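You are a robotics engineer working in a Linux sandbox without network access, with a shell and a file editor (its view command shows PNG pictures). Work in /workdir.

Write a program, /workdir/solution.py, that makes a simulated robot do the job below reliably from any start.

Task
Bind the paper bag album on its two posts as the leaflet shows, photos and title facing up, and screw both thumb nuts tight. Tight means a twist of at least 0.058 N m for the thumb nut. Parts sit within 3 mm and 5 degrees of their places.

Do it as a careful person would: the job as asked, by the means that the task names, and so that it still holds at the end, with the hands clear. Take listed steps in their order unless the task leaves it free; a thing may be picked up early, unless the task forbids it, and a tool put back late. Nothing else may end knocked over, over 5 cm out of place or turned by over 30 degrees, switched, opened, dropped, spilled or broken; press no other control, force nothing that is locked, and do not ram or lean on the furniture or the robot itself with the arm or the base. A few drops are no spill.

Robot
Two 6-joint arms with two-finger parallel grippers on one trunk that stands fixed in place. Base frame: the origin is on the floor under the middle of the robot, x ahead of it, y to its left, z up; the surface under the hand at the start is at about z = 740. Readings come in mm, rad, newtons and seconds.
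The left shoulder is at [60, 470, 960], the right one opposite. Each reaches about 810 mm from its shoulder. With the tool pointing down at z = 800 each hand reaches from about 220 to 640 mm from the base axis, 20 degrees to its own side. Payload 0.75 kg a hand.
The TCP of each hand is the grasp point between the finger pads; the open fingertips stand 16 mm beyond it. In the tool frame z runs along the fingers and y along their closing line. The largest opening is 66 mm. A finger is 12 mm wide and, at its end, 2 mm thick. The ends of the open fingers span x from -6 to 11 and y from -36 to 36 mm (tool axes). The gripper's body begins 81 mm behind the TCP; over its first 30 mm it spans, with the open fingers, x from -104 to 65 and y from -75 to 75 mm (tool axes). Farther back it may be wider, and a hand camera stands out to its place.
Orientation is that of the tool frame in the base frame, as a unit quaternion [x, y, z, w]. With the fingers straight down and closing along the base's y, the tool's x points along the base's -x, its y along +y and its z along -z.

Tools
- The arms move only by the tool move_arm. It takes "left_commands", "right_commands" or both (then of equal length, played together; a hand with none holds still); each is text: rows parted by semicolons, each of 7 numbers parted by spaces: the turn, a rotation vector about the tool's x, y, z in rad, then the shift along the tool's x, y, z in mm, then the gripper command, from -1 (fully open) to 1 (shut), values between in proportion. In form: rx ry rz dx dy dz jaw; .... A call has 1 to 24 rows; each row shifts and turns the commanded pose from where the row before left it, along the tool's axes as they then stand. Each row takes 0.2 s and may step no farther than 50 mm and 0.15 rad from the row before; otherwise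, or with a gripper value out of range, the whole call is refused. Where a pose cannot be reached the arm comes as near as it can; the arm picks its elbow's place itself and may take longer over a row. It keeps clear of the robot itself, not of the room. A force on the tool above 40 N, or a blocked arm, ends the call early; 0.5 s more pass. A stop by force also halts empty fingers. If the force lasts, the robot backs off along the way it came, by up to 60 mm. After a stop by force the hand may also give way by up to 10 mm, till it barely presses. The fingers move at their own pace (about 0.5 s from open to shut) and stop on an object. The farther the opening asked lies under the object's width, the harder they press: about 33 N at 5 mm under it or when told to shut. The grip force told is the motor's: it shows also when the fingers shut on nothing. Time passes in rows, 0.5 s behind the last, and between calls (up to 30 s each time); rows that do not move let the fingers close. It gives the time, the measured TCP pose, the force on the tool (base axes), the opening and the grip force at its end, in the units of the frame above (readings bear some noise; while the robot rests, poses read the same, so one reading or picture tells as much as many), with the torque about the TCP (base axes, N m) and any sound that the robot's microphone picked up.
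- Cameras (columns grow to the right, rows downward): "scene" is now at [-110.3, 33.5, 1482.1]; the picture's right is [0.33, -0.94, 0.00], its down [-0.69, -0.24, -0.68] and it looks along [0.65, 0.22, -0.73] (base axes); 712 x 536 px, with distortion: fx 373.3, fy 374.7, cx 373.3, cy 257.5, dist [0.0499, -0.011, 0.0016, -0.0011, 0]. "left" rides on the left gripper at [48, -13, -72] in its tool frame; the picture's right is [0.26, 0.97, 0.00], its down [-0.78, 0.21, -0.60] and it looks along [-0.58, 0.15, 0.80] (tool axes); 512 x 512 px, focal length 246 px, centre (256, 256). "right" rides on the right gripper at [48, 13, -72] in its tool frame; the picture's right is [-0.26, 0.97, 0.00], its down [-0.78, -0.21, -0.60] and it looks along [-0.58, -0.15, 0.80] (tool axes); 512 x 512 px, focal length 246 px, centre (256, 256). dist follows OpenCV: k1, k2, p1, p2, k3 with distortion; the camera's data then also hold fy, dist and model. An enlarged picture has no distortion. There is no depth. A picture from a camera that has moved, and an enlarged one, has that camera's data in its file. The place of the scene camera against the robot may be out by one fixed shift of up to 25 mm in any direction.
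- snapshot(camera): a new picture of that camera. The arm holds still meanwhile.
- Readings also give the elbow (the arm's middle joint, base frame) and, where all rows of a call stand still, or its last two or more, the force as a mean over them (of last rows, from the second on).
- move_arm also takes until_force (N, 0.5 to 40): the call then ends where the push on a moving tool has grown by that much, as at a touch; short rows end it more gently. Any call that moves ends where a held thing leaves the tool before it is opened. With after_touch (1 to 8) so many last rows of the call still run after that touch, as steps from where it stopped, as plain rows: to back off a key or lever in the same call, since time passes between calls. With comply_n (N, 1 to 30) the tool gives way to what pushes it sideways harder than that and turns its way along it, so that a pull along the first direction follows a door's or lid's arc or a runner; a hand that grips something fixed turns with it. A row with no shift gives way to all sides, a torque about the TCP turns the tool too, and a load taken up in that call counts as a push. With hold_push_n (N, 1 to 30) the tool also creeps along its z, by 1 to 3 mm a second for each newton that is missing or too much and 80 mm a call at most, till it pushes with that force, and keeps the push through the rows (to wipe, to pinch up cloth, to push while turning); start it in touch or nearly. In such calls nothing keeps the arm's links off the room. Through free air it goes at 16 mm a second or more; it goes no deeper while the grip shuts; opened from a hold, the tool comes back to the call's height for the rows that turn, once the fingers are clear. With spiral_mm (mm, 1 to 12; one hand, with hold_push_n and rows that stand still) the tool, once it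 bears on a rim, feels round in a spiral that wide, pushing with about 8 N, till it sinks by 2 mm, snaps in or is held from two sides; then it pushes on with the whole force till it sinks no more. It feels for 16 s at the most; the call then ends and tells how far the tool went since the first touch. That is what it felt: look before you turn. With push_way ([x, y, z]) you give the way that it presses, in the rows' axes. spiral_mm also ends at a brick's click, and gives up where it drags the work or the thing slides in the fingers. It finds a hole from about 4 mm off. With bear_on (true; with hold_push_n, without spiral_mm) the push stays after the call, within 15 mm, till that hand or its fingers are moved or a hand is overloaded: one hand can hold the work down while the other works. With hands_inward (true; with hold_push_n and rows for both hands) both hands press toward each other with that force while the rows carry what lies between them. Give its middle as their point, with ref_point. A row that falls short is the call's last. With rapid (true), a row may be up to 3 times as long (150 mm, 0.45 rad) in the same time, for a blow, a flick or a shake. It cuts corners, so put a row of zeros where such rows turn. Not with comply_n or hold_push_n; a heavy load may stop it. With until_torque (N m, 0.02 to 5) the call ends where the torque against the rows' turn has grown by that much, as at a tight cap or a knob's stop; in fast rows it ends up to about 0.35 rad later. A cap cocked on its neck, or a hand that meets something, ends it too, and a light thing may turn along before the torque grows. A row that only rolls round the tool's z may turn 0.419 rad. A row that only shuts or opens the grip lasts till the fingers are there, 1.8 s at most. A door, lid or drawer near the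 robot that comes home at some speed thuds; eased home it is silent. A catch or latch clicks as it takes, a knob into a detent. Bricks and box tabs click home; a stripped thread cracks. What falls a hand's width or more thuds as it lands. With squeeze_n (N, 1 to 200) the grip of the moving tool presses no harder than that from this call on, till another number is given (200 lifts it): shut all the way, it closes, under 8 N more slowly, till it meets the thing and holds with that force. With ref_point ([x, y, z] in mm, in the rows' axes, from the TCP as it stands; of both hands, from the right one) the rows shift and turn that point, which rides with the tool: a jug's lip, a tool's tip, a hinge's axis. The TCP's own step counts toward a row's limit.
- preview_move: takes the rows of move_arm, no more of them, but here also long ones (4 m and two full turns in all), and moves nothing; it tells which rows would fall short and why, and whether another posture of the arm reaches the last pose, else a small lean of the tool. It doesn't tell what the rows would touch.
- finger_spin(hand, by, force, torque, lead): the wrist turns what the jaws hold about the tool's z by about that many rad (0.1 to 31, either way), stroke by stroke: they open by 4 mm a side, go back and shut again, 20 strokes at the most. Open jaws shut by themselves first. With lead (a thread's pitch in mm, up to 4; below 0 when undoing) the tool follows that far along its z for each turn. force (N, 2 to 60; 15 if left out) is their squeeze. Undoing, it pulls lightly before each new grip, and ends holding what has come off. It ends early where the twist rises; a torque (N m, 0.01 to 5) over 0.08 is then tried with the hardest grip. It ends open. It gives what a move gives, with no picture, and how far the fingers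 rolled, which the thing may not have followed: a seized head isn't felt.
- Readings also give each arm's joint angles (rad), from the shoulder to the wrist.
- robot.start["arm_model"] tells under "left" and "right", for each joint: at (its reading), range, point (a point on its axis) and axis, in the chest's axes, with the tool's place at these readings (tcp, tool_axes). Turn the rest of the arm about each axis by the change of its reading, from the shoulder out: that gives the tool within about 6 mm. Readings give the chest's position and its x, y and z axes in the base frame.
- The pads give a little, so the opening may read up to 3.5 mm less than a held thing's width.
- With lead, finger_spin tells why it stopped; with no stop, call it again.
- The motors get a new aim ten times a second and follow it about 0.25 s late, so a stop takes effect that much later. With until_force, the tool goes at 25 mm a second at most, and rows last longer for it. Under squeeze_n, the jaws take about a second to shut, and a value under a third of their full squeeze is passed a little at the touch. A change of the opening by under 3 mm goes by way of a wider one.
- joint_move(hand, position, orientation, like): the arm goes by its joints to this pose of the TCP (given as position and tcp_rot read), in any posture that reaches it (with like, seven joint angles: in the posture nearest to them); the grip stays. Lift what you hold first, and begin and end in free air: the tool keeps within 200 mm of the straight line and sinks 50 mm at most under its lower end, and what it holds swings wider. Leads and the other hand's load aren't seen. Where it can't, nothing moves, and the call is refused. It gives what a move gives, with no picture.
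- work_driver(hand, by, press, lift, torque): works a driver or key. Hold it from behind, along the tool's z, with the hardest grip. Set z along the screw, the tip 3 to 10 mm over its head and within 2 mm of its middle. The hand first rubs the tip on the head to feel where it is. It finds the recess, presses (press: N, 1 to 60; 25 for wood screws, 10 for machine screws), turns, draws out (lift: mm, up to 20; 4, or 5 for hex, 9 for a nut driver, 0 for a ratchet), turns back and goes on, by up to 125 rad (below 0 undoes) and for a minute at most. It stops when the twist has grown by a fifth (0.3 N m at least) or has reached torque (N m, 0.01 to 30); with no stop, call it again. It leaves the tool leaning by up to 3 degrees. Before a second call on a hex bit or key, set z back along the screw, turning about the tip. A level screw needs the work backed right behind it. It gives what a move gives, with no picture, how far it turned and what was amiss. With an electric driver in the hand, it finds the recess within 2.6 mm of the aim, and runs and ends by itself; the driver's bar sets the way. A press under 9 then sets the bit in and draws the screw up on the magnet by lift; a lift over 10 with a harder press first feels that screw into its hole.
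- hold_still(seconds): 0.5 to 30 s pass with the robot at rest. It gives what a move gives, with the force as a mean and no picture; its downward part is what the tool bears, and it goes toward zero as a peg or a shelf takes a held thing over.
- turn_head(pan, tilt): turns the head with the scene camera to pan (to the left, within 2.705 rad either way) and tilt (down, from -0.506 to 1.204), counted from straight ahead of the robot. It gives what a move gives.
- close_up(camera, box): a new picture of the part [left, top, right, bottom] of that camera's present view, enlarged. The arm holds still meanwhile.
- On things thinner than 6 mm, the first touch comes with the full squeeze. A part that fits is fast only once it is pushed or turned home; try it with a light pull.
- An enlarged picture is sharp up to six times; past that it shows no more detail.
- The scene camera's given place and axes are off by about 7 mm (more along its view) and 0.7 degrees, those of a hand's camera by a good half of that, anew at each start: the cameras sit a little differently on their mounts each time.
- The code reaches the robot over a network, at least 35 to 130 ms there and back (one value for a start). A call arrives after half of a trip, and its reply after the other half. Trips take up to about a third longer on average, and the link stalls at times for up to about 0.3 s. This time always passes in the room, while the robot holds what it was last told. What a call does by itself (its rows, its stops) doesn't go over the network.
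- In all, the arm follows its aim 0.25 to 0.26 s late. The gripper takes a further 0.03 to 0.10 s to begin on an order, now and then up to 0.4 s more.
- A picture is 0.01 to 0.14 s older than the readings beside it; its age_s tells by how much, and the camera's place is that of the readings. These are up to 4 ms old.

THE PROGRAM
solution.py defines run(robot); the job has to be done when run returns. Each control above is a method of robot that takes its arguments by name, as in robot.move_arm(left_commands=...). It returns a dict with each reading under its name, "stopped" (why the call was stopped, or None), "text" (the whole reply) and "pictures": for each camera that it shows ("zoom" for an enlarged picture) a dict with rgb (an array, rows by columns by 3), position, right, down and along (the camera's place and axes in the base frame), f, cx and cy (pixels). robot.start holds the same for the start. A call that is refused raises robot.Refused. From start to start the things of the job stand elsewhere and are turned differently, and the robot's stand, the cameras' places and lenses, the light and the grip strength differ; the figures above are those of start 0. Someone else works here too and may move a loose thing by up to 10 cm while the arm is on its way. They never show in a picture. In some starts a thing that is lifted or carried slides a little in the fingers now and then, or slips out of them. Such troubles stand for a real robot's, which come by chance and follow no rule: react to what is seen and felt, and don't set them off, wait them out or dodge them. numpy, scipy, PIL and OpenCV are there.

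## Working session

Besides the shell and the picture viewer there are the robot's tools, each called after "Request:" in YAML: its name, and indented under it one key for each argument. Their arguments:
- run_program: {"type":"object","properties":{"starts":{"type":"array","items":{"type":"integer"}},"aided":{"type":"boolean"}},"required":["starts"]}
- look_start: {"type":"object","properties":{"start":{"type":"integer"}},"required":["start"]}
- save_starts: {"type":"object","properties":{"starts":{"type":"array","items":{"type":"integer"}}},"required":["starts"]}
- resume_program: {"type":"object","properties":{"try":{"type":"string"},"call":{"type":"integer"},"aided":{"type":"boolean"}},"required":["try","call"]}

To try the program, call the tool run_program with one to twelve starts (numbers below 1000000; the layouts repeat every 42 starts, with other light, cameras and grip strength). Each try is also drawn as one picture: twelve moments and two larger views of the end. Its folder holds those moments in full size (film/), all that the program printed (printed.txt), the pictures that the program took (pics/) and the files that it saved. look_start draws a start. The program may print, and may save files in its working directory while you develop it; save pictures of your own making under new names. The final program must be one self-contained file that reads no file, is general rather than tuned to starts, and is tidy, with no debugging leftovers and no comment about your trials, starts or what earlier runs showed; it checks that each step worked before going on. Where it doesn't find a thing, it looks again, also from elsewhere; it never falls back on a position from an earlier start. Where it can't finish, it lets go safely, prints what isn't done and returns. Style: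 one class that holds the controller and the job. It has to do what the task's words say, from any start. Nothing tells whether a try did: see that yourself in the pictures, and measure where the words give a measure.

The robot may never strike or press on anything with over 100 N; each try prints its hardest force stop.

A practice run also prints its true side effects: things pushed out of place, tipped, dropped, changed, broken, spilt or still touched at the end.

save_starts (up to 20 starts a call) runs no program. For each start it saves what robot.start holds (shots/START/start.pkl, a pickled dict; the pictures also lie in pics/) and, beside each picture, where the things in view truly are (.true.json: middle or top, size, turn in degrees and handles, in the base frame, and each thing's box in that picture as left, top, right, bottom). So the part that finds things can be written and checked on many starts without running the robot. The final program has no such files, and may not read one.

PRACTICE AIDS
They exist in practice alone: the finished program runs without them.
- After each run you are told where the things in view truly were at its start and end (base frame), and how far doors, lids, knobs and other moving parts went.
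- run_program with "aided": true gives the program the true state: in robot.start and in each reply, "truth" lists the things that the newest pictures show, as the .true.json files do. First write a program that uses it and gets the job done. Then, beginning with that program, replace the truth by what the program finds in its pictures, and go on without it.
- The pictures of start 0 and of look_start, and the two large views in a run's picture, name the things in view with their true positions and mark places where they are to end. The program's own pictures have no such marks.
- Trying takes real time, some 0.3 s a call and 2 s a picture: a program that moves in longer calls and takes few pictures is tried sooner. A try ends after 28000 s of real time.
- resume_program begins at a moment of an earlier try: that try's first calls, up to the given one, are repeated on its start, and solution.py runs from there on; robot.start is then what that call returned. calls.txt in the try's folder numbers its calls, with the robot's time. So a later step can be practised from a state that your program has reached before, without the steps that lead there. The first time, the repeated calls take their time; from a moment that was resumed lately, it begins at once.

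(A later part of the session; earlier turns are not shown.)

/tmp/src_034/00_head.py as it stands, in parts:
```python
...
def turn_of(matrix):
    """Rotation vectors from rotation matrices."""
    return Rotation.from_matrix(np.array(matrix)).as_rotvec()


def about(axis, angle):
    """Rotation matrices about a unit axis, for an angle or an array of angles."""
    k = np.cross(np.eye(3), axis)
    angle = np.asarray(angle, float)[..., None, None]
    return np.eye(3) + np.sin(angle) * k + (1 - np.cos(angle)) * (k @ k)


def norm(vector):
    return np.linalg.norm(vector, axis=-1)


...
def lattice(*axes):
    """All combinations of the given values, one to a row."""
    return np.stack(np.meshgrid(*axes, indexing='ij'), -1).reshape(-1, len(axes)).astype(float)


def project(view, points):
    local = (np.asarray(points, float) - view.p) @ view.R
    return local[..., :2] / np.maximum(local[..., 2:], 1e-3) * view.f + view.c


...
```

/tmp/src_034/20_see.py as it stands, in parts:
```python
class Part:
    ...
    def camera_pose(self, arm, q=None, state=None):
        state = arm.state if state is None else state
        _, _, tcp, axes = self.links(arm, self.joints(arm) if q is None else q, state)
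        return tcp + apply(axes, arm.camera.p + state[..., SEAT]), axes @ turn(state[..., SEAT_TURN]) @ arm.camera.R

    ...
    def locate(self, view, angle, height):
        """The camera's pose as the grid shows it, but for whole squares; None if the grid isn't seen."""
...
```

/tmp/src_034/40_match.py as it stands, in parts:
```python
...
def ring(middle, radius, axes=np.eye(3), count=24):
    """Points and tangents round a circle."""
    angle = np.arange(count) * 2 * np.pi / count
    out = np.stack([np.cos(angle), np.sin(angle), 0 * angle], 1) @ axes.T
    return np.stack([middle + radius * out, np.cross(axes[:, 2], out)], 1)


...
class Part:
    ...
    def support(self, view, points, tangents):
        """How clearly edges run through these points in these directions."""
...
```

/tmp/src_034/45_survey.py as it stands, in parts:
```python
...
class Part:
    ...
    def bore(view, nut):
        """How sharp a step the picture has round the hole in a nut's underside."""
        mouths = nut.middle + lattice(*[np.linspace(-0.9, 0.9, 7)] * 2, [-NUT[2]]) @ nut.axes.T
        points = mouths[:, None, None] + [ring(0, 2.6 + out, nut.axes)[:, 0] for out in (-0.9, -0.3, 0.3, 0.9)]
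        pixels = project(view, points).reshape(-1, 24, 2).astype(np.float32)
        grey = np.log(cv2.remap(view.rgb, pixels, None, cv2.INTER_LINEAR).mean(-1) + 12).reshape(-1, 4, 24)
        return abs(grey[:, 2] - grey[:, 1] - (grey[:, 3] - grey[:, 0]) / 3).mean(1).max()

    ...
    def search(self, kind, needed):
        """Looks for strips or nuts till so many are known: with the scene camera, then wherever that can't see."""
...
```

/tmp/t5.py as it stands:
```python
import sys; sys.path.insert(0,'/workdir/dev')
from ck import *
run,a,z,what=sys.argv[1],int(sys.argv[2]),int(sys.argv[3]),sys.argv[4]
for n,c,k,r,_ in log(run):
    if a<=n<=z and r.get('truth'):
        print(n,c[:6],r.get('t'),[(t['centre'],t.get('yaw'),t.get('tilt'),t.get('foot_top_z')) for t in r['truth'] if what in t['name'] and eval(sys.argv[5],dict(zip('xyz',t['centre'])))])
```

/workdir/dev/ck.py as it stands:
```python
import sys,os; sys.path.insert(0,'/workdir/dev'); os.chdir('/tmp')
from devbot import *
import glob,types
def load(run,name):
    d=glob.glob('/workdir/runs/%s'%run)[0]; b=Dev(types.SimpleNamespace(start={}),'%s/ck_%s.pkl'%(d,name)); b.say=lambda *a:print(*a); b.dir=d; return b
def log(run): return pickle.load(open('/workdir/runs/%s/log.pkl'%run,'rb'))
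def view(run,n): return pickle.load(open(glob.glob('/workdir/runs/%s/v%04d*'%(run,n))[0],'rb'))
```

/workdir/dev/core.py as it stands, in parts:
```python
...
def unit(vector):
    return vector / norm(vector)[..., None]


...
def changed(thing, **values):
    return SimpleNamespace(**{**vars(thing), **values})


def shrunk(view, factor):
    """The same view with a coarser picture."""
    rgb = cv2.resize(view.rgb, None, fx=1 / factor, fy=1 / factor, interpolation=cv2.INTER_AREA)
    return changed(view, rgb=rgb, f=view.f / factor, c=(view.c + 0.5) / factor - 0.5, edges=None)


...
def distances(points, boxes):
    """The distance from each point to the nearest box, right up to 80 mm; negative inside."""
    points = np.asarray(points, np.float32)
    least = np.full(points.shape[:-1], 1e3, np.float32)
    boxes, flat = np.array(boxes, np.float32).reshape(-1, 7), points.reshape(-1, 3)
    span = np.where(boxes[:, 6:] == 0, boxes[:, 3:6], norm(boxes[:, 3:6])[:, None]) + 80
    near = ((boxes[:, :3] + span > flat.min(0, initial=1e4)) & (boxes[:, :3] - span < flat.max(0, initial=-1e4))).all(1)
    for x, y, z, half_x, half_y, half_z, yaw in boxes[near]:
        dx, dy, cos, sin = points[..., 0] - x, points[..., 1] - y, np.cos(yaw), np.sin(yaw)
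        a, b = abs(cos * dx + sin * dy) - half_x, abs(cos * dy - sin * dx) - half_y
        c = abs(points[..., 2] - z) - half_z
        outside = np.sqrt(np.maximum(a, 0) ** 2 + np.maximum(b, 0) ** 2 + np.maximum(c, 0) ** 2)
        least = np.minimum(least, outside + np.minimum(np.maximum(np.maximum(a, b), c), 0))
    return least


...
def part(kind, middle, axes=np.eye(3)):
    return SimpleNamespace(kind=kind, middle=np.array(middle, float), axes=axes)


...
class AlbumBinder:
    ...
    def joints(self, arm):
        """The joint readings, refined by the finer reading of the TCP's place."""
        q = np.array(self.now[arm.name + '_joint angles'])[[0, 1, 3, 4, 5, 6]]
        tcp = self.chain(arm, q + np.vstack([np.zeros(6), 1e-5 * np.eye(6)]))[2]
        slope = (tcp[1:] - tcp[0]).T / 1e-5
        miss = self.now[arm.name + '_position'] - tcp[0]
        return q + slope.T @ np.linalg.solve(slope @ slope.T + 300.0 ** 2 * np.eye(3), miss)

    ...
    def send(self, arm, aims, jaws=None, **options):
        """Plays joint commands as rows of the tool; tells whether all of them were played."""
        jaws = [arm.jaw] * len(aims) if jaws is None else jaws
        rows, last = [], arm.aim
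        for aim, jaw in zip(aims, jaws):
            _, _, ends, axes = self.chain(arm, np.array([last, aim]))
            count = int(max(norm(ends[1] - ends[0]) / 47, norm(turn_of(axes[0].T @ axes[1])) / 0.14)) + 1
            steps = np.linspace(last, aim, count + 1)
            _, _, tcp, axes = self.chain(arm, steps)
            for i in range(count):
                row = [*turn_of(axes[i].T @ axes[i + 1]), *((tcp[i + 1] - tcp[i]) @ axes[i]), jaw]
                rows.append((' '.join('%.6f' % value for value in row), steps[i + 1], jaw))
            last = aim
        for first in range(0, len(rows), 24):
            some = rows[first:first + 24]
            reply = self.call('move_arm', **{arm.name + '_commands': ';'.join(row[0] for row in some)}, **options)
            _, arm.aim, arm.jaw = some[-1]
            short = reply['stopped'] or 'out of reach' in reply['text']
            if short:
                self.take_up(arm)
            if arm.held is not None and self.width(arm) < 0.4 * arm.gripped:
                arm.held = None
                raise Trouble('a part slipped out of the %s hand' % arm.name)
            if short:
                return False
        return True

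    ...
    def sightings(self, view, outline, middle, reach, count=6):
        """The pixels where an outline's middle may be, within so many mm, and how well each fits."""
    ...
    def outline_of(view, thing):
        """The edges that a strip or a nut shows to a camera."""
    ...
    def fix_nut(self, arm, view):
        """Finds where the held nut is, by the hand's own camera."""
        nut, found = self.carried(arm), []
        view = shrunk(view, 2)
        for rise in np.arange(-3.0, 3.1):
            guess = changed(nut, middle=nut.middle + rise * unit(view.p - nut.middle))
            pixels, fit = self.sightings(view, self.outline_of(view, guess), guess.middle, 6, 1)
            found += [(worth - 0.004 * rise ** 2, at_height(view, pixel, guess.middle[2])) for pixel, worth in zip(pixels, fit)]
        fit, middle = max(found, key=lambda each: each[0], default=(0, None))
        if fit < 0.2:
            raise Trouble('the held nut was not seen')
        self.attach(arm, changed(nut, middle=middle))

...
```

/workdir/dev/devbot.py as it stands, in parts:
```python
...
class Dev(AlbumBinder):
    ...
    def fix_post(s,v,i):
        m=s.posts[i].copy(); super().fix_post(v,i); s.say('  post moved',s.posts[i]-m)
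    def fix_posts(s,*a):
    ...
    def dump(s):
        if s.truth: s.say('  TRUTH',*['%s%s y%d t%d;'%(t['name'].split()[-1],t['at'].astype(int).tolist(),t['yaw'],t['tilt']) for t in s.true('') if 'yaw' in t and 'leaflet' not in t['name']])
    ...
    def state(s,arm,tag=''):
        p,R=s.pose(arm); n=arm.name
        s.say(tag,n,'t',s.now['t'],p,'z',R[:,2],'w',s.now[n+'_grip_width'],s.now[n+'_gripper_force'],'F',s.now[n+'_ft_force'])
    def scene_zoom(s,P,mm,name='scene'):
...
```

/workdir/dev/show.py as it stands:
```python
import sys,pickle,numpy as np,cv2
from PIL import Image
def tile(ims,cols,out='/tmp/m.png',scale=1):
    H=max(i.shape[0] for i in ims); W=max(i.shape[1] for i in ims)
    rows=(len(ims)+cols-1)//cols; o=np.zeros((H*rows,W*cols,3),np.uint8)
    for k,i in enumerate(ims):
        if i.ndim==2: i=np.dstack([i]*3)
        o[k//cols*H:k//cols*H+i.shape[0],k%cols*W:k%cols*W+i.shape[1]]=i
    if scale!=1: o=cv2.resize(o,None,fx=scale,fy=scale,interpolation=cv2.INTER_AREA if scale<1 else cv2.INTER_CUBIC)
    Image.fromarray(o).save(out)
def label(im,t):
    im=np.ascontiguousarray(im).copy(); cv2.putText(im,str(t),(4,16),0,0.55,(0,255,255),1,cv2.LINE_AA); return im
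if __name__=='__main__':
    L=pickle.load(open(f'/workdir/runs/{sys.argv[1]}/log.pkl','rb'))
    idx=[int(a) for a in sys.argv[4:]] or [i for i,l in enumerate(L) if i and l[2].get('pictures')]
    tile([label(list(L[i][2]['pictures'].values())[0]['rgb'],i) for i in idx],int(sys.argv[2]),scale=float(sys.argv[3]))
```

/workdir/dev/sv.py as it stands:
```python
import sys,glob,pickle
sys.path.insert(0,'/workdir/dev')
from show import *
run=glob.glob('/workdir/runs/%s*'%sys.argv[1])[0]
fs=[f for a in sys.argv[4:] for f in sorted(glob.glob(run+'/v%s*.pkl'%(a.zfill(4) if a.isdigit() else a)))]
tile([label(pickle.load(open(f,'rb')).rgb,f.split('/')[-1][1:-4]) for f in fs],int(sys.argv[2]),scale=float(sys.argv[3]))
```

```bash
cd /workdir; cat > /tmp/t9.py <<'E'
import sys,re; sys.path.insert(0,'/workdir/dev')
from ck import *
import core
for run,n,k in (('124',286,1),('124',761,0),('48',507,0),('52',511,0),('56',288,1),('67',452,0),('84',453,0),('87',393,1),('87',619,0),('89',331,1),('89',629,0)):
    run='034_start'+run; lines=open('/workdir/runs/%s/out.txt'%run).read().split('\n')
    n=next(int(l.split()[0]) for i,l in enumerate(lines) if 'held nut' in l and int(l.split()[0])>=n and 'post moved' not in lines[i-1])
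    b=load(run,'bind_sheet4'); v=shrunk(view(run,n),2); post=b.posts[k]
    out=[]
    for R in (9.0,8.7):
        core.NUT_SHAPE=((-6.5, R), (4.3, R), (5.8, R-.5), (7.3, 4.5), (7.5, 0.1))
        nut=part('nut',[*post[:2],852.8]); F=[]
        for rise in np.arange(-8,8.1):
            g=changed(nut,middle=nut.middle+rise*unit(v.p-nut.middle)); px,fit=b.sightings(v,b.outline_of(v,g),g.middle,6,1); F.append(fit[0])
        out.append('R%.1f best %d %.2f'%(R,np.argmax(F)-8,max(F)))
    print(run[9:],n,*out,'ray',unit(v.p-nut.middle),' '.join('%02d'%(100*f) for f in F))
E
python3 /tmp/t9.py
```

```text
124 297 R9.0 best -1 0.39 R8.7 best 2 0.40 ray [0.03 0.31 0.95] 36 35 34 32 33 36 37 38 36 38 39 37 35 35 33 31 29
124 772 R9.0 best -4 0.45 R8.7 best -1 0.45 ray [-0.01 -0.18  0.98] 44 43 43 42 42 39 42 44 43 44 43 41 40 38 34 33 30
48 518 R9.0 best -4 0.45 R8.7 best -1 0.45 ray [0.   0.13 0.99] 40 38 38 40 41 42 44 44 43 41 37 36 34 32 30 28 27
52 511 R9.0 best -3 0.37 R8.7 best -1 0.37 ray [0.13 0.13 0.98] 31 31 31 31 33 35 35 36 36 35 34 34 33 30 29 28 27
56 294 R9.0 best -5 0.51 R8.7 best -2 0.52 ray [ 0.04 -0.13  0.99] 44 45 45 46 46 48 51 48 47 47 43 41 38 33 33 30 28
67 460 R9.0 best -2 0.45 R8.7 best 1 0.44 ray [ 0.07 -0.15  0.99] 42 40 39 39 39 40 43 41 40 43 43 40 37 37 34 31 29
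84 459 R9.0 best -4 0.46 R8.7 best -2 0.46 ray [-0.21  0.11  0.97] 42 40 41 42 39 43 45 45 43 42 43 40 38 35 32 29 28
87 402 R9.0 best -5 0.41 R8.7 best -2 0.41 ray [-0.02  0.16  0.99] 37 38 37 38 38 38 41 39 38 36 36 33 32 32 30 27 27
87 628 R9.0 best -4 0.40 R8.7 best -1 0.41 ray [0.01 0.14 0.99] 33 34 34 36 36 40 40 40 38 39 37 33 32 30 26 26 23
89 337 R9.0 best -5 0.48 R8.7 best -2 0.48 ray [-0.15  0.21  0.97] 41 41 42 41 42 46 48 43 41 42 46 43 41 38 35 31 29
89 640 R9.0 best -6 0.46 R8.7 best -2 0.47 ray [0.08 0.17 0.98] 46 44 42 41 43 46 46 45 43 43 41 37 36 33 31 28 27
```

```bash
cd /workdir; grep -E "STEP|plan|see_nut|TROUBLE|MISSED|survey|jaws 0" runs/034_start87/out.txt | awk '$1<90 || ($1>285 && $1<395) || ($1>540 && $1<620)' | cut -c1-170 | sed 's/  */ /g; s/array//g; s/np.float32//g' | head -48; python3 /tmp/t5.py 034_start87 44 80 nut "y<250 or x<600" | awk '{s=$0; $1=$2=$3=""; if ($0!=p) print s; p=$0}' | cut -c1-120
```

```text
0 STEP prepare (0,) t 0.0 real 0
11 survey s[-95, -35, 760] s[-4, 104, 760] s[-126, 145, 760] s[-105, 252, 760] n[200, -42, 746] n[156, 113, 764]
27 STEP free_nuts (0,) t 40.2 real 46
31 survey s[-95, -35, 760] s[-4, 104, 760] s[-126, 145, 760] s[-105, 252, 760] n[201, -42, 746] n[155, 112, 764]
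35 see_nut (([198.08, -41.53, 747.5 ]), ([ 0., 0., -1.]), (1.62))
38 see_nut (([156.96, 112.59, 764.5 ]), ([0., 0., 1.]), (1.55))
38 plan nut10 left 38.0 [-130. -130. 764.5] [198.08 -41.53 747.5 ] tool [ 0.36 -0.47 -0.8 ] skew 0.38
46 jaws 0 -> 18.7 11.3 dt 1.2
57 survey s[-95, -35, 760] n[-126, -130, 764] s[-4, 104, 760] s[-126, 145, 760] s[-105, 252, 760] n[127, 154, 764]
60 see_nut (([-125.75, -129.58, 764.5 ]), ([0., 0., 1.]), (1.41))
63 see_nut (([127.75, 154.1 , 764.5 ]), ([0., 0., 1.]), (1.52))
63 STEP bind_sheet (0, 0) t 113.3 real 153
71 jaws 0 -> 6.5 32.5 dt 1.0
87 STEP bind_strip (4, 0) t 153.4 real 190
87 plan strip12 left 0.9 final [-94.86 -35. 760. ] tool [-0.05 -0.27 -0.96] skew 0.00
293 STEP fasten (1, 0) t 497.6 real 650
293 plan nut13 left 0.8 final [-125.75 -129.58 764.5 ] tool [ 0.38 0.32 -0.87] skew 0.00
303 jaws 0 -> 16.9 11.6 dt 1.2
359 TROUBLE RuntimeError('a nut did not go onto its post') set_nut:1761 < fasten:1846
368 STEP fasten (1, 1) t 587.7 real 843
375 survey n[128, 154, 764] n[-129, 312, 764]
378 see_nut (([-129.19, 311.73, 765.5 ]), ([ 0., 0., -1.]), (1.44))
378 plan nut18 left 0.8 final [127.75 154.1 764.5 ] tool [ 0.09 -0.49 -0.87] skew 0.00
387 jaws 0 -> 17.4 13.0 dt 1.4
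551 STEP fasten (0, 0) t 1057.9 real 2272
551 plan nut19 left 10.7 [-130. 70. 767.] [-129.19 311.73 765.5 ] tool [ 0.11 -0.62 -0.78] skew 0.00
564 MISSED
568 survey n[-124, 311, 764]
571 see_nut (([-125.63, 311.41, 765.5 ]), ([ 0., 0., -1.]), (1.5))
571 plan nut20 left 10.7 [-130. 70. 767.] [-125.63 311.41 765.5 ] tool [ 0.11 -0.62 -0.78] skew 0.00
581 jaws 0 -> 16.6 11.7 dt 1.4
594 survey n[-122, 74, 764]
597 see_nut (([-124.61, 73.46, 767. ]), ([0.63, 0.77, 0. ]), (1.41))
600 see_nut (([-125.23, 72.27, 767. ]), ([-0.71, -0.71, 0. ]), (1.59))
600 plan nut21 left 1.1 final [-125.23 72.27 767. ] tool [ 0.61 0.61 -0.5 ] skew 0.00
612 jaws 0 -> 16.6 13.4 dt 1.4
44 move_a 85.6 [([664.0, 138.0, 747.0], 20.0, 180, [740.0, 753.0]), ([593.0, 334.0, 765.0], -133.0, 0, [758.0, 771.0])]
46 move_a 88.0 [([665.0, 141.0, 747.0], 18.0, 179, [740.0, 753.0]), ([593.0, 334.0, 765.0], -133.0, 0, [758.0, 771.0])]
47 move_a 89.4 [([667.0, 138.0, 783.0], 1.0, 159, [773.0, 794.0]), ([593.0, 334.0, 765.0], -133.0, 0, [758.0, 771.0])]
48 move_a 94.6 [([339.0, 51.0, 793.0], 23.0, 178, [786.0, 800.0]), ([593.0, 334.0, 765.0], -133.0, 0, [758.0, 771.0])]
50 move_a 96.2 [([338.0, 50.0, 765.0], 23.0, 178, [758.0, 772.0]), ([593.0, 334.0, 765.0], -133.0, 0, [758.0, 771.0])]
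52 move_a 98.4 [([338.0, 50.0, 765.0], 23.0, 180, [758.0, 771.0]), ([593.0, 334.0, 765.0], -133.0, 0, [758.0, 771.0])]
```

```bash
cd /workdir; ls runs/034_start87/v00{35,60}* runs/034_start87/v03{08,78}*; python3 dev/sv.py 034_start87 4 0.7 35 60 308 378; cat > /tmp/t10.py <<'E'
import sys,re; sys.path.insert(0,'/workdir/dev')
from ck import *
for f in sorted(glob.glob('/workdir/runs/034*/out.txt')):
    run=f.split('/')[-2]; b=load(run,'prepare'); L=log(run); out=[]
    for l in open(f):
        m=re.search(r'(\d+)\s+see_nut \(array\(\[(.*?)\]\), array\(\[(.*?)\]\)',l)
        if not m: continue
        n=int(m[1]); p=np.array(m[2].split(','),float); ax=np.array(m[3].split(','),float); v=view(run,n)
        T=[t for t in L[n-1][3]['truth'] if 'nut' in t['name']]
        if not T: continue
        t=min(T,key=lambda t:norm(np.array(t['centre'])-b.B-p))
        if abs(ax[2])>.99: out.append('%d:t%d/%d b%.2f f%.2f'%(n,t['tilt'],ax[2],b.bore(v,part('nut',p+Z*(ax[2]>0),about(X,np.pi))),unit(v.p-p)[2]))
    print(run[9:],*out)
E
python3 /tmp/t10.py
```

```text
runs/034_start87/v0035_leftz.pkl
runs/034_start87/v0060_leftz.pkl
runs/034_start87/v0308_leftz.pkl
runs/034_start87/v0378_leftz.pkl
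104 34:t0/1 b0.01 f0.96 37:t0/1 b0.02 f0.97
106 35:t0/1 b0.01 f0.96 775:t0/1 b0.04 f0.95 889:t0/1 b0.05 f0.96 1001:t0/1 b0.04 f0.96 1113:t0/1 b0.04 f0.96 1227:t0/1 b0.06 f0.96
124 33:t180/-1 b0.36 f0.96 37:t0/1 b0.01 f0.97
48 36:t0/1 b0.02 f0.96 39:t0/1 b0.02 f0.96
52 36:t0/1 b0.03 f0.96 43:t0/1 b0.03 f0.96 66:t0/1 b0.05 f0.95 535:t41/-1 b0.23 f0.99 541:t0/1 b0.06 f0.97 585:t0/1 b0.06 f0.96 637:t0/1 b0.06 f0.96 673:t0/1 b0.05 f0.95 708:t0/1 b0.05 f0.96
53 36:t0/1 b0.03 f0.96 39:t0/1 b0.06 f0.96
56 34:t0/1 b0.01 f0.96 38:t0/1 b0.01 f0.96
61 34:t0/1 b0.02 f0.96 37:t0/1 b0.02 f0.96
67 33:t0/1 b0.04 f0.95
84 36:t0/1 b0.02 f0.96 39:t0/1 b0.03 f0.96
87 35:t180/-1 b0.37 f0.97 38:t0/1 b0.03 f0.95 60:t180/1 b0.10 f0.96 63:t0/1 b0.03 f0.96 378:t180/-1 b0.34 f0.96 571:t180/-1 b0.57 f0.97
89 34:t0/1 b0.01 f0.97 580:t0/1 b0.02 f0.93
```

View /tmp/m.png

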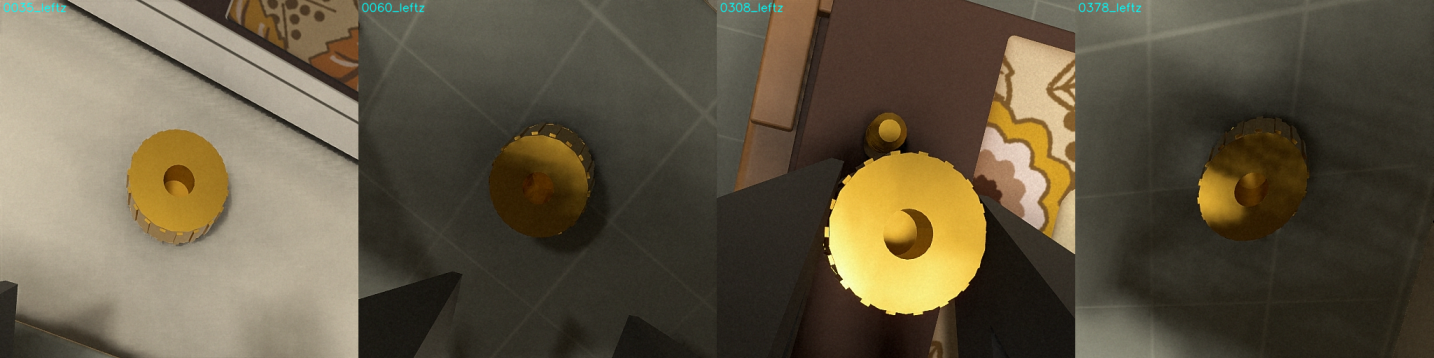

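```bash
cd /workdir; cat > /tmp/t10.py <<'E'
import sys,re; sys.path.insert(0,'/workdir/dev')
from ck import *
def bore(view,nut,r0=2.6):
    mouths = nut.middle + lattice(*[np.linspace(-0.9, 0.9, 7)] * 2, [-NUT[2]]) @ nut.axes.T
    points = mouths[:, None, None] + [ring(0, r0 + out, nut.axes)[:, 0] for out in (-0.9, -0.3, 0.3, 0.9)]
    pixels = project(view, points).reshape(-1, 24, 2).astype(np.float32)
    logs = np.log(cv2.remap(cv2.GaussianBlur(view.rgb.astype(np.float32),(0,0),0.8), pixels, None, cv2.INTER_LINEAR)[...,:2] + 8).reshape(-1, 4, 24,2)
    return norm(logs[:, 2] - logs[:, 1] - (logs[:, 3] - logs[:, 0]) / 3).mean(1).max()
R={0:[],180:[]}
for f in sorted(glob.glob('/workdir/runs/03[34]*/out.txt')):
    run=f.split('/')[-2]; 
    try: b=load(run,'prepare')
    except: continue
    L=log(run); out=[]
    for l in open(f):
        m=re.search(r'(\d+)\s+see_nut \(array\(\[(.*?)\]\), array\(\[(.*?)\]\)',l)
        if not m: continue
        n=int(m[1]); p=np.array(m[2].split(','),float); ax=np.array(m[3].split(','),float); v=view(run,n)
        T=[t for t in L[n-1][3]['truth'] if 'nut' in t['name']]
        if not T: continue
        t=min(T,key=lambda t:norm(np.array(t['centre'])-b.B-p))
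        if abs(ax[2])>.99 and t['tilt'] in R:
            nut=part('nut',p+Z*(ax[2]>0),about(X,np.pi))
            R[t['tilt']].append((b.bore(v,nut),bore(v,nut),bore(v,nut)-bore(v,nut,5.2), b.support(v,*np.moveaxis((nut.middle+6.5*Z+lattice(*[np.linspace(-1.2,1.2,13)]*2,[0]))[:,None,None]*[[1],[0]]+ring(0,2.6),2,0)).mean(1).max()))
print(np.sort(R[0],0)[[0,len(R[0])//2,-3,-2,-1]].T,len(R[0])); print(np.sort(R[180],0).T)
E
python3 /tmp/t10.py
```

```text
[[ 0.01  0.02  0.06  0.06  0.06]
 [ 0.01  0.02  0.06  0.07  0.08]
 [-0.05 -0.01  0.02  0.02  0.02]
 [ 0.08  0.24  0.63  0.67  0.72]] 60
[[0.1  0.34 0.36 0.37 0.47 0.51 0.57 0.6  0.7  0.75]
 [0.14 0.42 0.44 0.47 0.57 0.6  0.7  0.78 0.82 0.89]
 [0.07 0.37 0.39 0.41 0.55 0.56 0.65 0.75 0.76 0.83]
 [0.22 0.31 0.35 0.42 0.46 0.47 0.5  0.57 0.68 0.68]]
```

```bash
cd /workdir; awk '$1>=75 && $1<=190' runs/034_start104/out.txt | grep -v TRUTH | cut -c1-170 | sed 's/  */ /g' | grep -v "look\|jaws [1-9]"| head -50; python3 /tmp/t5.py 034_start104 125 185 strip "z>790" | awk '{s=$0; $1=$2=$3=""; if ($0!=p) print s; p=$0}' | cut -c1-120 | tail -22
```

```text
99 plan strip13 left 1.6 final [-114. 242.15 760. ] tool [-0.38 0.13 -0.91] skew 0.00
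104 loose fit 0.65 share 1.00 [-111.76 238.57 760. ] moved [ 2.24 -3.58 0. ] -0.4
105 settle 0.33 in 0
107 settle 0.83 in 1
109 jaws 0 -> 0.0 25.8 dt 1.6
111 MISSED
115 survey s[-66, -94, 760] n[-122, 96, 764] n[121, 138, 764] s[-114, 242, 760] s[-99, 323, 760]
143 plan strip19 left 1.6 final [-114.31 241.61 760. ] tool [-0.38 0.14 -0.91] skew 0.00
148 loose fit 0.61 share 1.00 [-109.65 238.95 760. ] moved [ 4.67 -2.67 0. ] 0.0
149 settle 0.22 in 0
150 settle 1.20 in 0
152 jaws 0 -> 15.1 11.5 dt 1.2
158 settle 0.84 in 2
159 holes fit 0.43 moved [ 2.64 -2.68 0.44 2.64 -2.18 0.24] rel [ 3.3 -2.59 9.11 3.32 -2.07 8.6 ]
160 settle 0.61 in 1
163 holes fit 0.58 moved [-0.34 -0.27 0.23 -0.34 -0.18 -0.45] rel [ 0.95 -0.16 1.64 0.97 0.2 1.61]
164 settle 1.84 in 0
165 holes fit 0.56 moved [ 0.2 -0.17 0.16 0.2 -0.03 -0.32] rel [-0.77 0.25 8.72 -0.75 0.28 7.9 ]
166 settle 0.39 in 1
169 holes fit 0.58 moved [-0.2 0.18 -0.07 -0.2 -0.13 -0.02] rel [ 2.14 -0.19 1.32 2.16 -0.34 1.89]
170 settle 1.14 in 0
171 holes fit 0.53 moved [-0.69 -0.46 -0.19 -0.71 0.12 1.51] rel [-0.79 -2.06 11.32 -0.79 -1.73 13.06]
174 settle 0.28 in 3
177 holes fit 0.59 moved [ 0.61 0.37 0.27 0.59 -0.16 -1.36] rel [ 1.14 1.33 -2.35 1.14 1.15 -4.02]
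183 posts fit 0.19 [ 1.49 50.31 71.42 51.62]
183 uppermost None
186 posts fit 0.02 [ 6.87 51.06 75.1 51.67]
186 uppermost None
189 posts fit 0.17 [ 3.14 54.29 72.77 54.4 ]
189 uppermost None
189 TROUBLE RuntimeError('the posts were not seen') watch_posts:1496 < bind_strip:1713
125 snapsh None []
153 move_a 276.3 [([354.0, 223.0, 798.0], -109.0, 1, [795.0, 802.0])]
154 move_a 281.8 [([499.0, 62.0, 872.0], 107.0, 6, [865.0, 880.0])]
155 move_a 283.1 [([509.0, 38.0, 868.0], 91.0, 0, [865.0, 870.0])]
157 move_a 284.1 [([509.0, 39.0, 858.0], 91.0, 0, [856.0, 861.0])]
158 move_a 285.0 [([509.0, 39.0, 859.0], 91.0, 0, [856.0, 861.0])]
159 close_ None [([509.0, 39.0, 858.0], 91.0, 0, [856.0, 861.0])]
160 move_a 285.9 [([507.0, 40.0, 859.0], 91.0, 2, [857.0, 862.0])]
161 move_a 287.1 [([507.0, 42.0, 851.0], 91.0, 1, [848.0, 855.0])]
162 move_a 288.5 [([508.0, 41.0, 851.0], 91.0, 2, [848.0, 855.0])]
164 move_a 289.8 [([506.0, 42.0, 858.0], 90.0, 2, [855.0, 862.0])]
166 move_a 290.7 [([507.0, 40.0, 862.0], 90.0, 2, [859.0, 865.0])]
167 move_a 291.9 [([508.0, 41.0, 851.0], 91.0, 1, [848.0, 855.0])]
168 move_a 293.3 [([509.0, 41.0, 851.0], 90.0, 2, [848.0, 854.0])]
170 move_a 294.6 [([506.0, 39.0, 861.0], 90.0, 2, [858.0, 865.0])]
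172 move_a 295.6 [([509.0, 40.0, 864.0], 90.0, 3, [860.0, 867.0])]
173 move_a 296.4 [([507.0, 40.0, 859.0], 90.0, 3, [855.0, 864.0])]
174 move_a 297.2 [([508.0, 41.0, 859.0], 90.0, 3, [855.0, 864.0])]
175 move_a 298.6 [([507.0, 42.0, 850.0], 90.0, 3, [845.0, 855.0])]
176 move_a 300.2 [([507.0, 42.0, 846.0], 90.0, 3, [842.0, 851.0])]
178 move_a 301.7 [([509.0, 42.0, 825.0], 90.0, 2, [822.0, 829.0])]
179 move_a 302.7 [([509.0, 43.0, 812.0], 91.0, 10, [808.0, 815.0])]
```

```bash
cd /workdir; awk '$1<=190' runs/034_start104/out.txt | grep -E "look|squares|STEP|posts fit" | cut -c1-100 | sed 's/  */ /g; s/look //; s/False/F/; s/True/T/' | tr '\n' ';' | cut -c1-2600; python3 dev/sv.py 034_start104 4 0.75 103 147 156 159
```

```text
0 STEP prepare (0,) t 0.0 real 0;7 squares T [0. 0. 0.];14 squares T [0. 0. 0.];14 right T 4.6 [-4.34 -2.12 6.07];16 right T 5.6 [-0.73 -0.25 -0.57];18 right T 19.9 [ 0.92 -1.77 0.65];22 squares T [0. 0. 0.];22 left T 9.5 [ 6.57 -3.56 14. ];25 left T 54.5 [ 1.27 3. -2.69];27 left T 31.4 [ 1.08 1.44 -0.32];27 STEP free_nuts (0,) t 34.7 real 42;33 left T 28.4 [ 0.54 -0.28 1.91];36 left F 139.5 [-0.55 -1.24 -0.03];37 STEP bind_sheet (0, 0) t 47.8 real 65;39 left F 75.3 [-0.07 -0.12 0.01];40 posts fit 0.21 [ 1.96 53.38 72.43 54.12];42 left T 58.0 [ 2.49 -0.08 2.49];43 posts fit 0.59 [ 4.27 52.58 74.17 52.59];46 right T 15.5 [-0.36 0.38 0.42];53 left T 12.5 [ 0. -0.23 0.09];65 posts fit 0.61 [ 4.03 52.65 74. 52.57];65 STEP bind_strip (4, 0) t 87.9 real 108;73 right T 5.6 [ 1.37 -0.38 1.07];77 left F 234.4 [-0.54 0.98 -1.68];81 right T 3.7 [-0.46 -0.05 -0.5 ];84 left F 72.3 [-0. 0. -0.];86 left F 111.8 [-0. 0. -0.];89 right T 2.8 [0.02 0.64 0.16];91 right F -1.0 [-0.07 -0.17 -0.04];93 right F -1.0 [-0.02 -0.05 -0.01];96 left T 25.5 [-1.46 0.62 -0.45];99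 right T 10.2 [ 0.38 -0.28 0.5 ];103 left F 123.4 [0.96 0.03 0.4 ];118 right T 7.5 [ 0.18 -0.23 -0.14];122 left F 177.8 [0.08 0.06 0.11];125 right T 3.7 [-0.16 0.23 -0.17];128 left F 94.4 [0. 0. 0.];130 left F -1.0 [0. 0. 0.];133 right T 5.0 [0.03 0.56 0.16];135 right F -1.0 [-0.19 -0.12 -0.07];137 right F -1.0 [-0.07 -0.05 -0.01];140 left T 33.4 [2.71 1.43 0.3 ];143 right T 2.7 [-0.05 -0.08 0.34];147 left F 109.1 [-0.72 -0.7 -0.04];156 left F 305.1 [-0.62 -0.51 -0.11];182 left F 119.4 [-0.01 -0.01 -0. ];183 posts fit 0.19 [ 1.49 50.31 71.42 51.62];185 left F 132.8 [-0. -0. -0.];186 posts fit 0.02 [ 6.87 51.06 75.1 51.67];188 left F 76.2 [-0. -0. -0.];189 posts fit 0.17 [ 3.14 54.29 72.77 54.4 ];
```

View /tmp/m.png

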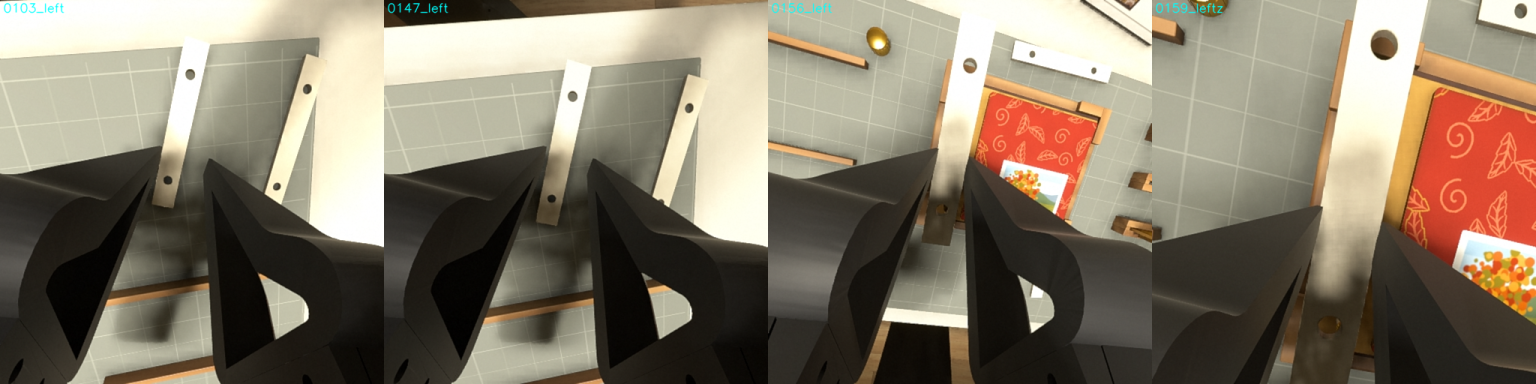

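```bash
cd /workdir; cat > /tmp/t11.py <<'E'
import sys,re; sys.path.insert(0,'/workdir/dev')
from ck import *
out={}
for d in sorted(glob.glob('/workdir/runs/034*'))[int(sys.argv[1])::2]:
    run=d.split('/')[-1]; b=load(run,'prepare'); L=log(run)
    for side in ('left','right'):
        rows=[]
        for f in sorted(glob.glob(d+'/v*_%s.pkl'%side))[:45]:
            v=pickle.load(open(f,'rb')); n=int(f.split('/')[-1][1:5]); g=b.locate(changed(v),0.06,12)
            if g is None: continue
            prev=[r[side+'_joint angles'] for m,c,k,r,_ in L[:n] if side+'_commands' in k][-2:]
            rows.append(dict(n=n,q=v.q,p=g.p,R=g.R,w=g.weight,score=g.score,share=g.share,fixed=v.fixed,p0=v.p,R0=v.R,prev=prev,F=L[n-1][3].get(side+'_ft_force')))
        out[run,side]=rows
pickle.dump(out,open('/tmp/looks%s.pkl'%sys.argv[1],'wb'))
E
time (python3 /tmp/t11.py 0 & python3 /tmp/t11.py 1; wait)
cat > /tmp/t12.py <<'E'
import sys,re; sys.path.insert(0,'/workdir/dev')
from ck import *
from scipy.optimize import least_squares
D_={**pickle.load(open('/tmp/looks0.pkl','rb')),**pickle.load(open('/tmp/looks1.pkl','rb'))}
def fit(run,side,spread=SPREAD,show=False):
    b=load(run,'prepare'); arm=getattr(b,side); rows=D_[run,side]
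    q=np.array([r['q'] for r in rows]); P=np.array([r['p'] for r in rows]); R=np.array([r['R'] for r in rows])
    mean=np.zeros(26); mean[SAG]=.003; mean[ORIGIN]=b.B*[1,1,0]
    def res(x,raw=False):
        st=mean.copy(); st[:20]+=x*spread[:20]; p,r=b.camera_pose(arm,q,st)
        e=np.c_[P-p,turn_of(R@r.transpose(0,2,1))]
        return e if raw else np.r_[(e/([.5]*3+[.002]*3)).ravel(),x]
    s=least_squares(res,np.zeros(20),loss='soft_l1'); e=res(s.x,True)
    print(run[9:],side[0],len(rows),'rms',(np.median(abs(e),0)*1.48*([1]*3+[1000]*3)).round(1),'x',' '.join('%.1f'%v for v in s.x))
    if show:
        for r,x in zip(rows,e): print('  ',r['n'],r['fixed'],'%.0f %.2f'%(r['score'],r['share']),(x*([1]*3+[1000]*3)).round(1),r['q'].round(2))
if __name__=='__main__':
    for run,side in sorted(D_): 
        if side=='left' or len(D_[run,side])>9: fit(run,side,show=(run,side)==('034_start104','left'))
E
python3 /tmp/t12.py
```

```text
104 l 33 rms [0.3 0.2 0.4 0.9 1.1 2. ] x -1.8 -0.7 -0.1 2.6 0.1 0.7 -0.8 -0.5 -1.0 -2.8 -0.5 1.4 1.5 -0.8 0.1 -0.1 -0.2 -0.4 0.4 -0.4
   22 True 265 0.85 [-0.1  0.  -0.5 -0.7  1.8 -0.2] [0.53 0.53 1.59 1.13 1.22 0.65]
   25 True 165 0.88 [-0.1  0.   0.2 -1.3  0.  -2.5] [0.72 0.59 1.58 0.42 1.17 0.47]
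   27 True 182 0.90 [-0.2  0.2 -0.4 -1.8  0.8 -1.3] [0.53 0.54 1.6  0.27 1.02 0.38]
   33 True 130 0.88 [-0.  -0.4  0.8 -1.9 -0.8 -1.9] [ 1.    0.73  1.27 -0.05  1.17  0.08]
   36 False 34 0.91 [-0.1  0.  -0.3 -1.4  0.5 -0.9] [ 0.6   0.98  0.77 -0.21  1.03  1.01]
   39 False 228 0.79 [ 0.1 -0.1  0.2 -0.6 -0.3  1.3] [0.6  0.87 0.68 0.33 1.35 1.24]
   42 True 208 0.86 [ 0.3  0.1 -0.2 -1.6  1.7  0.7] [0.54 0.72 1.18 1.2  1.09 1.2 ]
   53 True 140 0.89 [-0.  -0.2 -0.1 -0.   1.4 -1.5] [0.54 0.71 1.18 1.21 1.09 1.2 ]
   77 False 137 0.87 [-0.  -0.1 -0.1 -0.2  0.7 -1.1] [ 0.64  0.78  1.09 -0.77  0.58 -2.4 ]
   84 False 21 0.90 [-0.5 -0.  -1.5 -0.1  0.2 -1.4] [0.17 0.57 1.26 0.1  0.99 1.1 ]
   86 False 46 0.95 [-0.2  0.1 -0.8  0.3  1.5 -2.5] [0.19 0.41 1.65 0.14 1.58 0.6 ]
   96 True 60 0.91 [-0.4 -0.4  0.4 -0.  -0.4 -1.5] [0.85 0.56 1.55 0.84 1.29 1.26]
   103 False 81 0.79 [-0.3 -0.  -0.2 -1.5 -0.1 -3.4] [0.66 0.67 1.48 0.01 1.39 0.21]
   122 False 86 0.87 [-0.2  0.6 -0.7 -1.1  0.2  1.5] [ 0.5   0.92  0.64 -0.11  1.17  2.22]
   128 False 43 0.90 [ 0.3 -0.1 -1.4  1.1  1.6 -0.3] [0.17 0.65 1.12 0.09 1.3  1.31]
   140 True 254 0.85 [ 0.3 -0.2  0.9 -2.  -1.2 -0.8] [ 1.02  0.6   1.15 -0.01  1.28  0.46]
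   147 False 75 0.81 [-0.3 -0.2 -0.4 -1.6  1.1 -3.9] [0.67 0.64 1.54 0.02 1.36 0.2 ]
   156 False 164 0.71 [-0.2 -0.2  0.9 -0.1 -0.9 -0.4] [ 0.94  0.84  0.92 -0.48  1.14 -2.16]
   182 False 126 0.89 [ 0.1  0.5  0.3 -1.7  1.8  3.2] [ 0.82  0.83  0.64 -0.01  1.33 -1.51]
   185 False 157 0.95 [ 0.4  0.6  0.7 -0.1  1.4  0.6] [ 0.83  0.72  0.73 -0.09  1.31 -1.64]
   188 False 69 0.89 [-0.   0.   0.4 -0.5  0.1  2.1] [ 0.86  0.79  0.83 -0.21  1.08 -1.39]
   193 False 155 0.79 [ 0.2  0.2 -0.2 -1.   1.6  1.2] [0.61 0.75 0.89 0.27 1.16 1.31]
   196 False 273 0.77 [-0.2  0.5 -0.1  0.1 -0.8 -0.4] [0.58 0.68 0.93 0.35 1.2  1.48]
   199 False 224 0.90 [-0.1 -0.1  0.   0.4  0.   1.3] [0.61 0.88 0.75 0.32 1.44 1.65]
   204 False 227 0.92 [ 0.4 -0.1  0.1  0.6 -0.8  0.2] [ 0.69  0.67  0.99 -0.05  1.26  2.18]
   207 False 281 0.86 [ 0.9  0.4  0.3 -1.1  0.9  1.8] [0.68 0.58 1.09 0.09 1.2  2.6 ]
   210 False 249 0.85 [-0.3 -0.3 -0.1 -0.5  0.7 -2.5] [0.63 0.69 1.11 0.43 1.17 2.29]
   215 False 217 0.87 [-0.2 -0.1  0.4  0.5 -1.1 -0.1] [ 0.67  0.69  0.94 -0.02  1.22  1.88]
   218 False 244 0.78 [ 0.  -0.  -0.  -0.3  0.6  1.2] [0.61 0.72 0.83 0.21 1.31 1.7 ]
   221 False 206 0.89 [ 0.  -0.1  0.4  1.   0.7 -0.6] [0.68 0.71 1.01 0.06 1.19 2.09]
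   226 False 212 0.84 [ 0.3 -0.1  0.  -0.  -0.8  0.6] [0.64 0.76 0.85 0.11 1.28 1.64]
   229 False 198 0.87 [ 0.5  0.3  0.1 -0.   0.7  1.7] [0.61 0.83 0.59 0.15 1.44 1.25]
   232 False 141 0.85 [ 0.3 -0.1 -0.2  0.7 -0.8 -0.2] [0.63 0.89 0.65 0.16 1.35 1.25]
104 r 11 rms [0.2 0.4 0.1 2.1 0.9 1.6] x -0.9 -0.6 0.1 1.6 -0.9 -1.0 -0.5 -0.5 -0.8 -0.4 -1.3 0.1 0.4 1.7 0.9 -0.1 0.1 0.3 0.3 0.4
106 l 40 rms [0.2 0.3 0.4 1.1 0.8 1.1] x -0.4 0.4 -0.5 0.9 -1.3 0.1 -1.6 -2.3 -1.5 -1.3 -0.6 -0.2 0.9 -0.2 0.1 0.0 0.4 -0.3 0.1 -0.3
106 r 10 rms [0.2 0.2 0.3 0.6 0.6 0.9] x 0.6 0.2 -0.6 -0.8 0.1 0.7 -0.5 -0.7 -0.5 -0.7 1.2 0.7 -1.8 -0.5 -0.9 0.0 0.2 -0.2 0.6 -0.2
124 l 24 rms [0.2 0.3 0.4 1.4 1.5 0.5] x 0.2 0.0 -0.1 -0.4 1.0 0.4 -1.9 -0.7 -0.4 -0.4 -0.2 -1.3 -1.7 -0.1 0.1 0.0 -0.3 0.1 -0.2 0.2
124 r 20 rms [0.7 0.5 0.7 1.7 2.  2. ] x 0.5 0.3 -0.3 -1.0 0.8 0.1 -0.5 0.3 -2.9 -1.4 -0.8 0.2 0.5 0.2 0.1 -0.0 -0.1 -0.2 -0.1 -0.3
48 l 34 rms [0.2 0.2 0.2 1.2 1.  0.8] x -0.7 -0.2 0.2 1.1 -0.2 0.9 -1.3 -1.8 -2.9 -1.6 0.8 -0.1 -0.2 0.2 -1.6 -0.1 -0.0 -0.2 -0.4 -0.3
48 r 11 rms [0.3 0.5 0.7 2.  1.  1.3] x 0.5 -0.3 0.4 -0.9 0.2 -0.0 -0.5 0.1 -1.5 -0.4 -0.1 -0.4 0.1 0.8 0.7 0.0 -0.1 -0.2 -0.7 -0.2
52 l 44 rms [0.4 0.7 0.7 1.4 1.7 1.4] x 0.9 0.7 -0.9 -1.6 -0.7 -0.3 1.0 -1.6 -1.5 -1.5 -0.5 -0.4 1.6 0.2 1.5 0.1 0.5 0.3 -0.5 0.3
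53 l 18 rms [0.2 0.2 0.4 0.7 0.9 1.3] x 0.3 -0.5 0.5 -0.6 -1.6 0.4 -0.4 -1.6 -1.6 -0.8 -0.9 1.1 0.7 -1.0 -0.6 -0.1 0.4 0.1 0.1 0.1
56 l 20 rms [0.2 0.4 0.2 0.7 1.  0.8] x 0.5 -0.1 -0.0 -0.6 -1.2 -1.0 -0.9 -0.9 0.0 -0.8 0.2 -0.2 -0.7 0.0 -0.7 0.1 0.4 0.1 -0.5 0.1
56 r 21 rms [0.3 0.4 0.8 2.2 2.5 1.5] x -0.2 -0.5 0.6 0.3 0.9 -1.1 -1.9 -3.0 1.1 -0.6 0.0 -0.2 1.6 0.2 0.9 -0.1 -0.4 0.0 0.6 0.0
61 l 18 rms [0.1 0.2 0.2 0.6 0.8 0.9] x 0.1 -0.2 0.2 -0.1 0.4 -1.5 -1.1 -0.8 -1.1 -0.9 -1.6 0.4 1.8 -0.6 -0.5 0.1 -0.2 0.0 -0.3 0.1
67 l 28 rms [0.2 0.2 0.4 1.2 1.2 1.1] x 0.3 -0.3 0.2 -0.2 -1.4 -1.1 -1.0 -3.0 -0.0 -1.3 0.7 -0.5 -1.2 1.0 -0.4 0.1 0.5 -0.1 0.1 0.1
67 r 11 rms [0.1 0.3 0.3 1.  1.4 1.3] x -0.2 -0.3 0.2 0.4 -0.1 -0.5 -1.8 -1.4 -0.7 -1.3 0.8 -0.4 -0.3 0.3 0.1 -0.0 -0.0 0.1 0.7 0.1
84 l 31 rms [0.2 0.3 0.3 1.7 1.  1.3] x 0.4 0.5 -0.6 -0.6 -0.8 -0.7 -2.4 -0.6 0.5 -2.1 -1.3 0.1 -0.1 -0.2 -0.0 0.1 0.4 0.1 0.1 0.2
87 l 43 rms [0.3 0.3 0.3 1.3 0.9 1. ] x 0.5 0.4 -0.5 -0.7 -1.4 0.3 -1.0 -1.0 -0.7 -1.0 0.4 -0.6 0.0 0.1 0.2 -0.0 0.6 0.1 -0.5 0.2
89 l 40 rms [0.3 0.5 0.4 1.2 0.8 1. ] x 0.3 -0.4 0.6 -0.4 -1.0 -0.2 -1.3 -0.8 -0.4 -2.0 -0.1 -0.3 -0.8 -0.5 1.5 0.0 0.2 0.1 -0.9 0.1
89 r 10 rms [0.5 0.2 0.9 1.8 1.2 0.7] x 0.6 0.3 -0.4 -1.2 0.5 0.2 -0.3 -0.0 -3.4 -0.4 0.2 0.4 1.5 0.0 -0.3 0.0 0.0 -0.2 -1.0 -0.2
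real	0m19.552s
user	0m34.406s
sys	0m2.340s
```

```bash
cd /workdir; python3 - <<'E'
import sys; sys.path.insert(0,'/workdir/dev'); sys.path.insert(0,'/tmp')
from ck import *
for d in sorted(glob.glob('/workdir/runs/034*')):
    run=d.split('/')[-1]; b=load(run,'prepare'); L=log(run)
    n=int(sorted(glob.glob(d+'/v*_leftz.pkl'))[0].split('/')[-1][1:5])
    e=load(run,'end')
    print(run[9:],n,'after fingers',(L[n][4][0][1]/SPREAD)[10:16].round(1),'prepare',(b.left.state/SPREAD)[10:16].round(1),'end',(e.left.state/SPREAD)[10:16].round(1), 'told',b.left.camera.p.round(1))
E
python3 dev/sv.py 034_start104 2 1 13 21
```

```text
104 21 after fingers [0. 0. 0. 0. 0. 0.] prepare [ 0.3  2.5 -0.7  0.1 -1.6  3. ] end [ 0.1  2.3 -0.5 -1.  -0.7  2.5] told [ 48.  -13.3 -72.6]
106 21 after fingers [-0.7 -0.1  0.7  1.2 -0.  -2.2] prepare [-0.6 -0.3  0.8  0.  -0.6 -2.6] end [-0.7 -0.4  0.8 -0.1  0.  -2.9] told [ 48.8 -12.9 -72.5]
124 21 after fingers [-0.3 -1.3 -1.7  0.5 -0.2 -0.9] prepare [-0.3 -1.3 -1.7  0.5 -0.3 -0.9] end [-0.3 -1.3 -1.7  0.  -0.1 -1.1] told [ 48.3 -13.2 -72.2]
48 24 after fingers [ 0.5 -0.1 -0.3  0.1  0.  -0.1] prepare [ 0.7 -0.  -0.3  0.6 -1.   0.1] end [ 0.8 -0.1 -0.2  0.2 -1.6 -0.2] told [ 47.9 -12.7 -72.3]
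52 21 after fingers [0. 0. 0. 0. 0. 0.] prepare [-0.5 -0.4  1.3  0.8  1.1 -2.1] end [-0.5 -0.5  1.3 -0.   1.5 -2.5] told [ 48.4 -12.3 -72.5]
53 22 after fingers [0. 0. 0. 0. 0. 0.] prepare [-1.1  1.2  0.7 -1.1 -0.9  1.6] end [-1.   1.2  0.6 -1.1 -0.8  1.4] told [ 48.8 -12.9 -72.6]
56 22 after fingers [ 0.1 -0.2 -0.8  0.3 -0.  -0.5] prepare [ 0.2 -0.2 -0.7  0.1 -0.9 -0.6] end [ 0.2 -0.2 -0.8 -0.1 -0.8 -0.7] told [ 48.1 -12.4 -72.3]
61 22 after fingers [-1.6  0.5  1.8 -0.9 -0.1  1.9] prepare [-1.5  0.6  1.8 -0.5 -0.7  2.1] end [-1.6  0.5  1.8 -0.7 -0.5  2. ] told [ 49.  -12.5 -72.4]
67 21 after fingers [ 0.5 -0.6 -1.2  0.5 -0.  -0.9] prepare [ 0.6 -0.5 -1.2  1.  -0.9 -0.7] end [ 0.6 -0.5 -1.3  1.1 -0.5 -0.7] told [ 48.3 -12.3 -72.4]
84 22 after fingers [0. 0. 0. 0. 0. 0.] prepare [-1.5 -0.1 -0.1  0.4  0.  -3.8] end [-1.4 -0.2 -0.1 -0.2 -0.1 -4.1] told [ 48.7 -12.9 -72.3]
87 22 after fingers [ 0.3 -0.6  0.   0.4  0.  -0.5] prepare [ 0.3 -0.7 -0.  -0.   0.  -0.7] end [ 0.3 -0.6 -0.   0.1  0.2 -0.6] told [ 49.1 -12.8 -72.6]
89 22 after fingers [-0.1 -0.3 -0.7  0.7 -0.1 -1.4] prepare [-0.3 -0.4 -0.7  0.   1.5 -1.7] end [-0.2 -0.4 -0.8 -0.5  1.4 -1.9] told [ 47.6 -13.3 -72.3]
```

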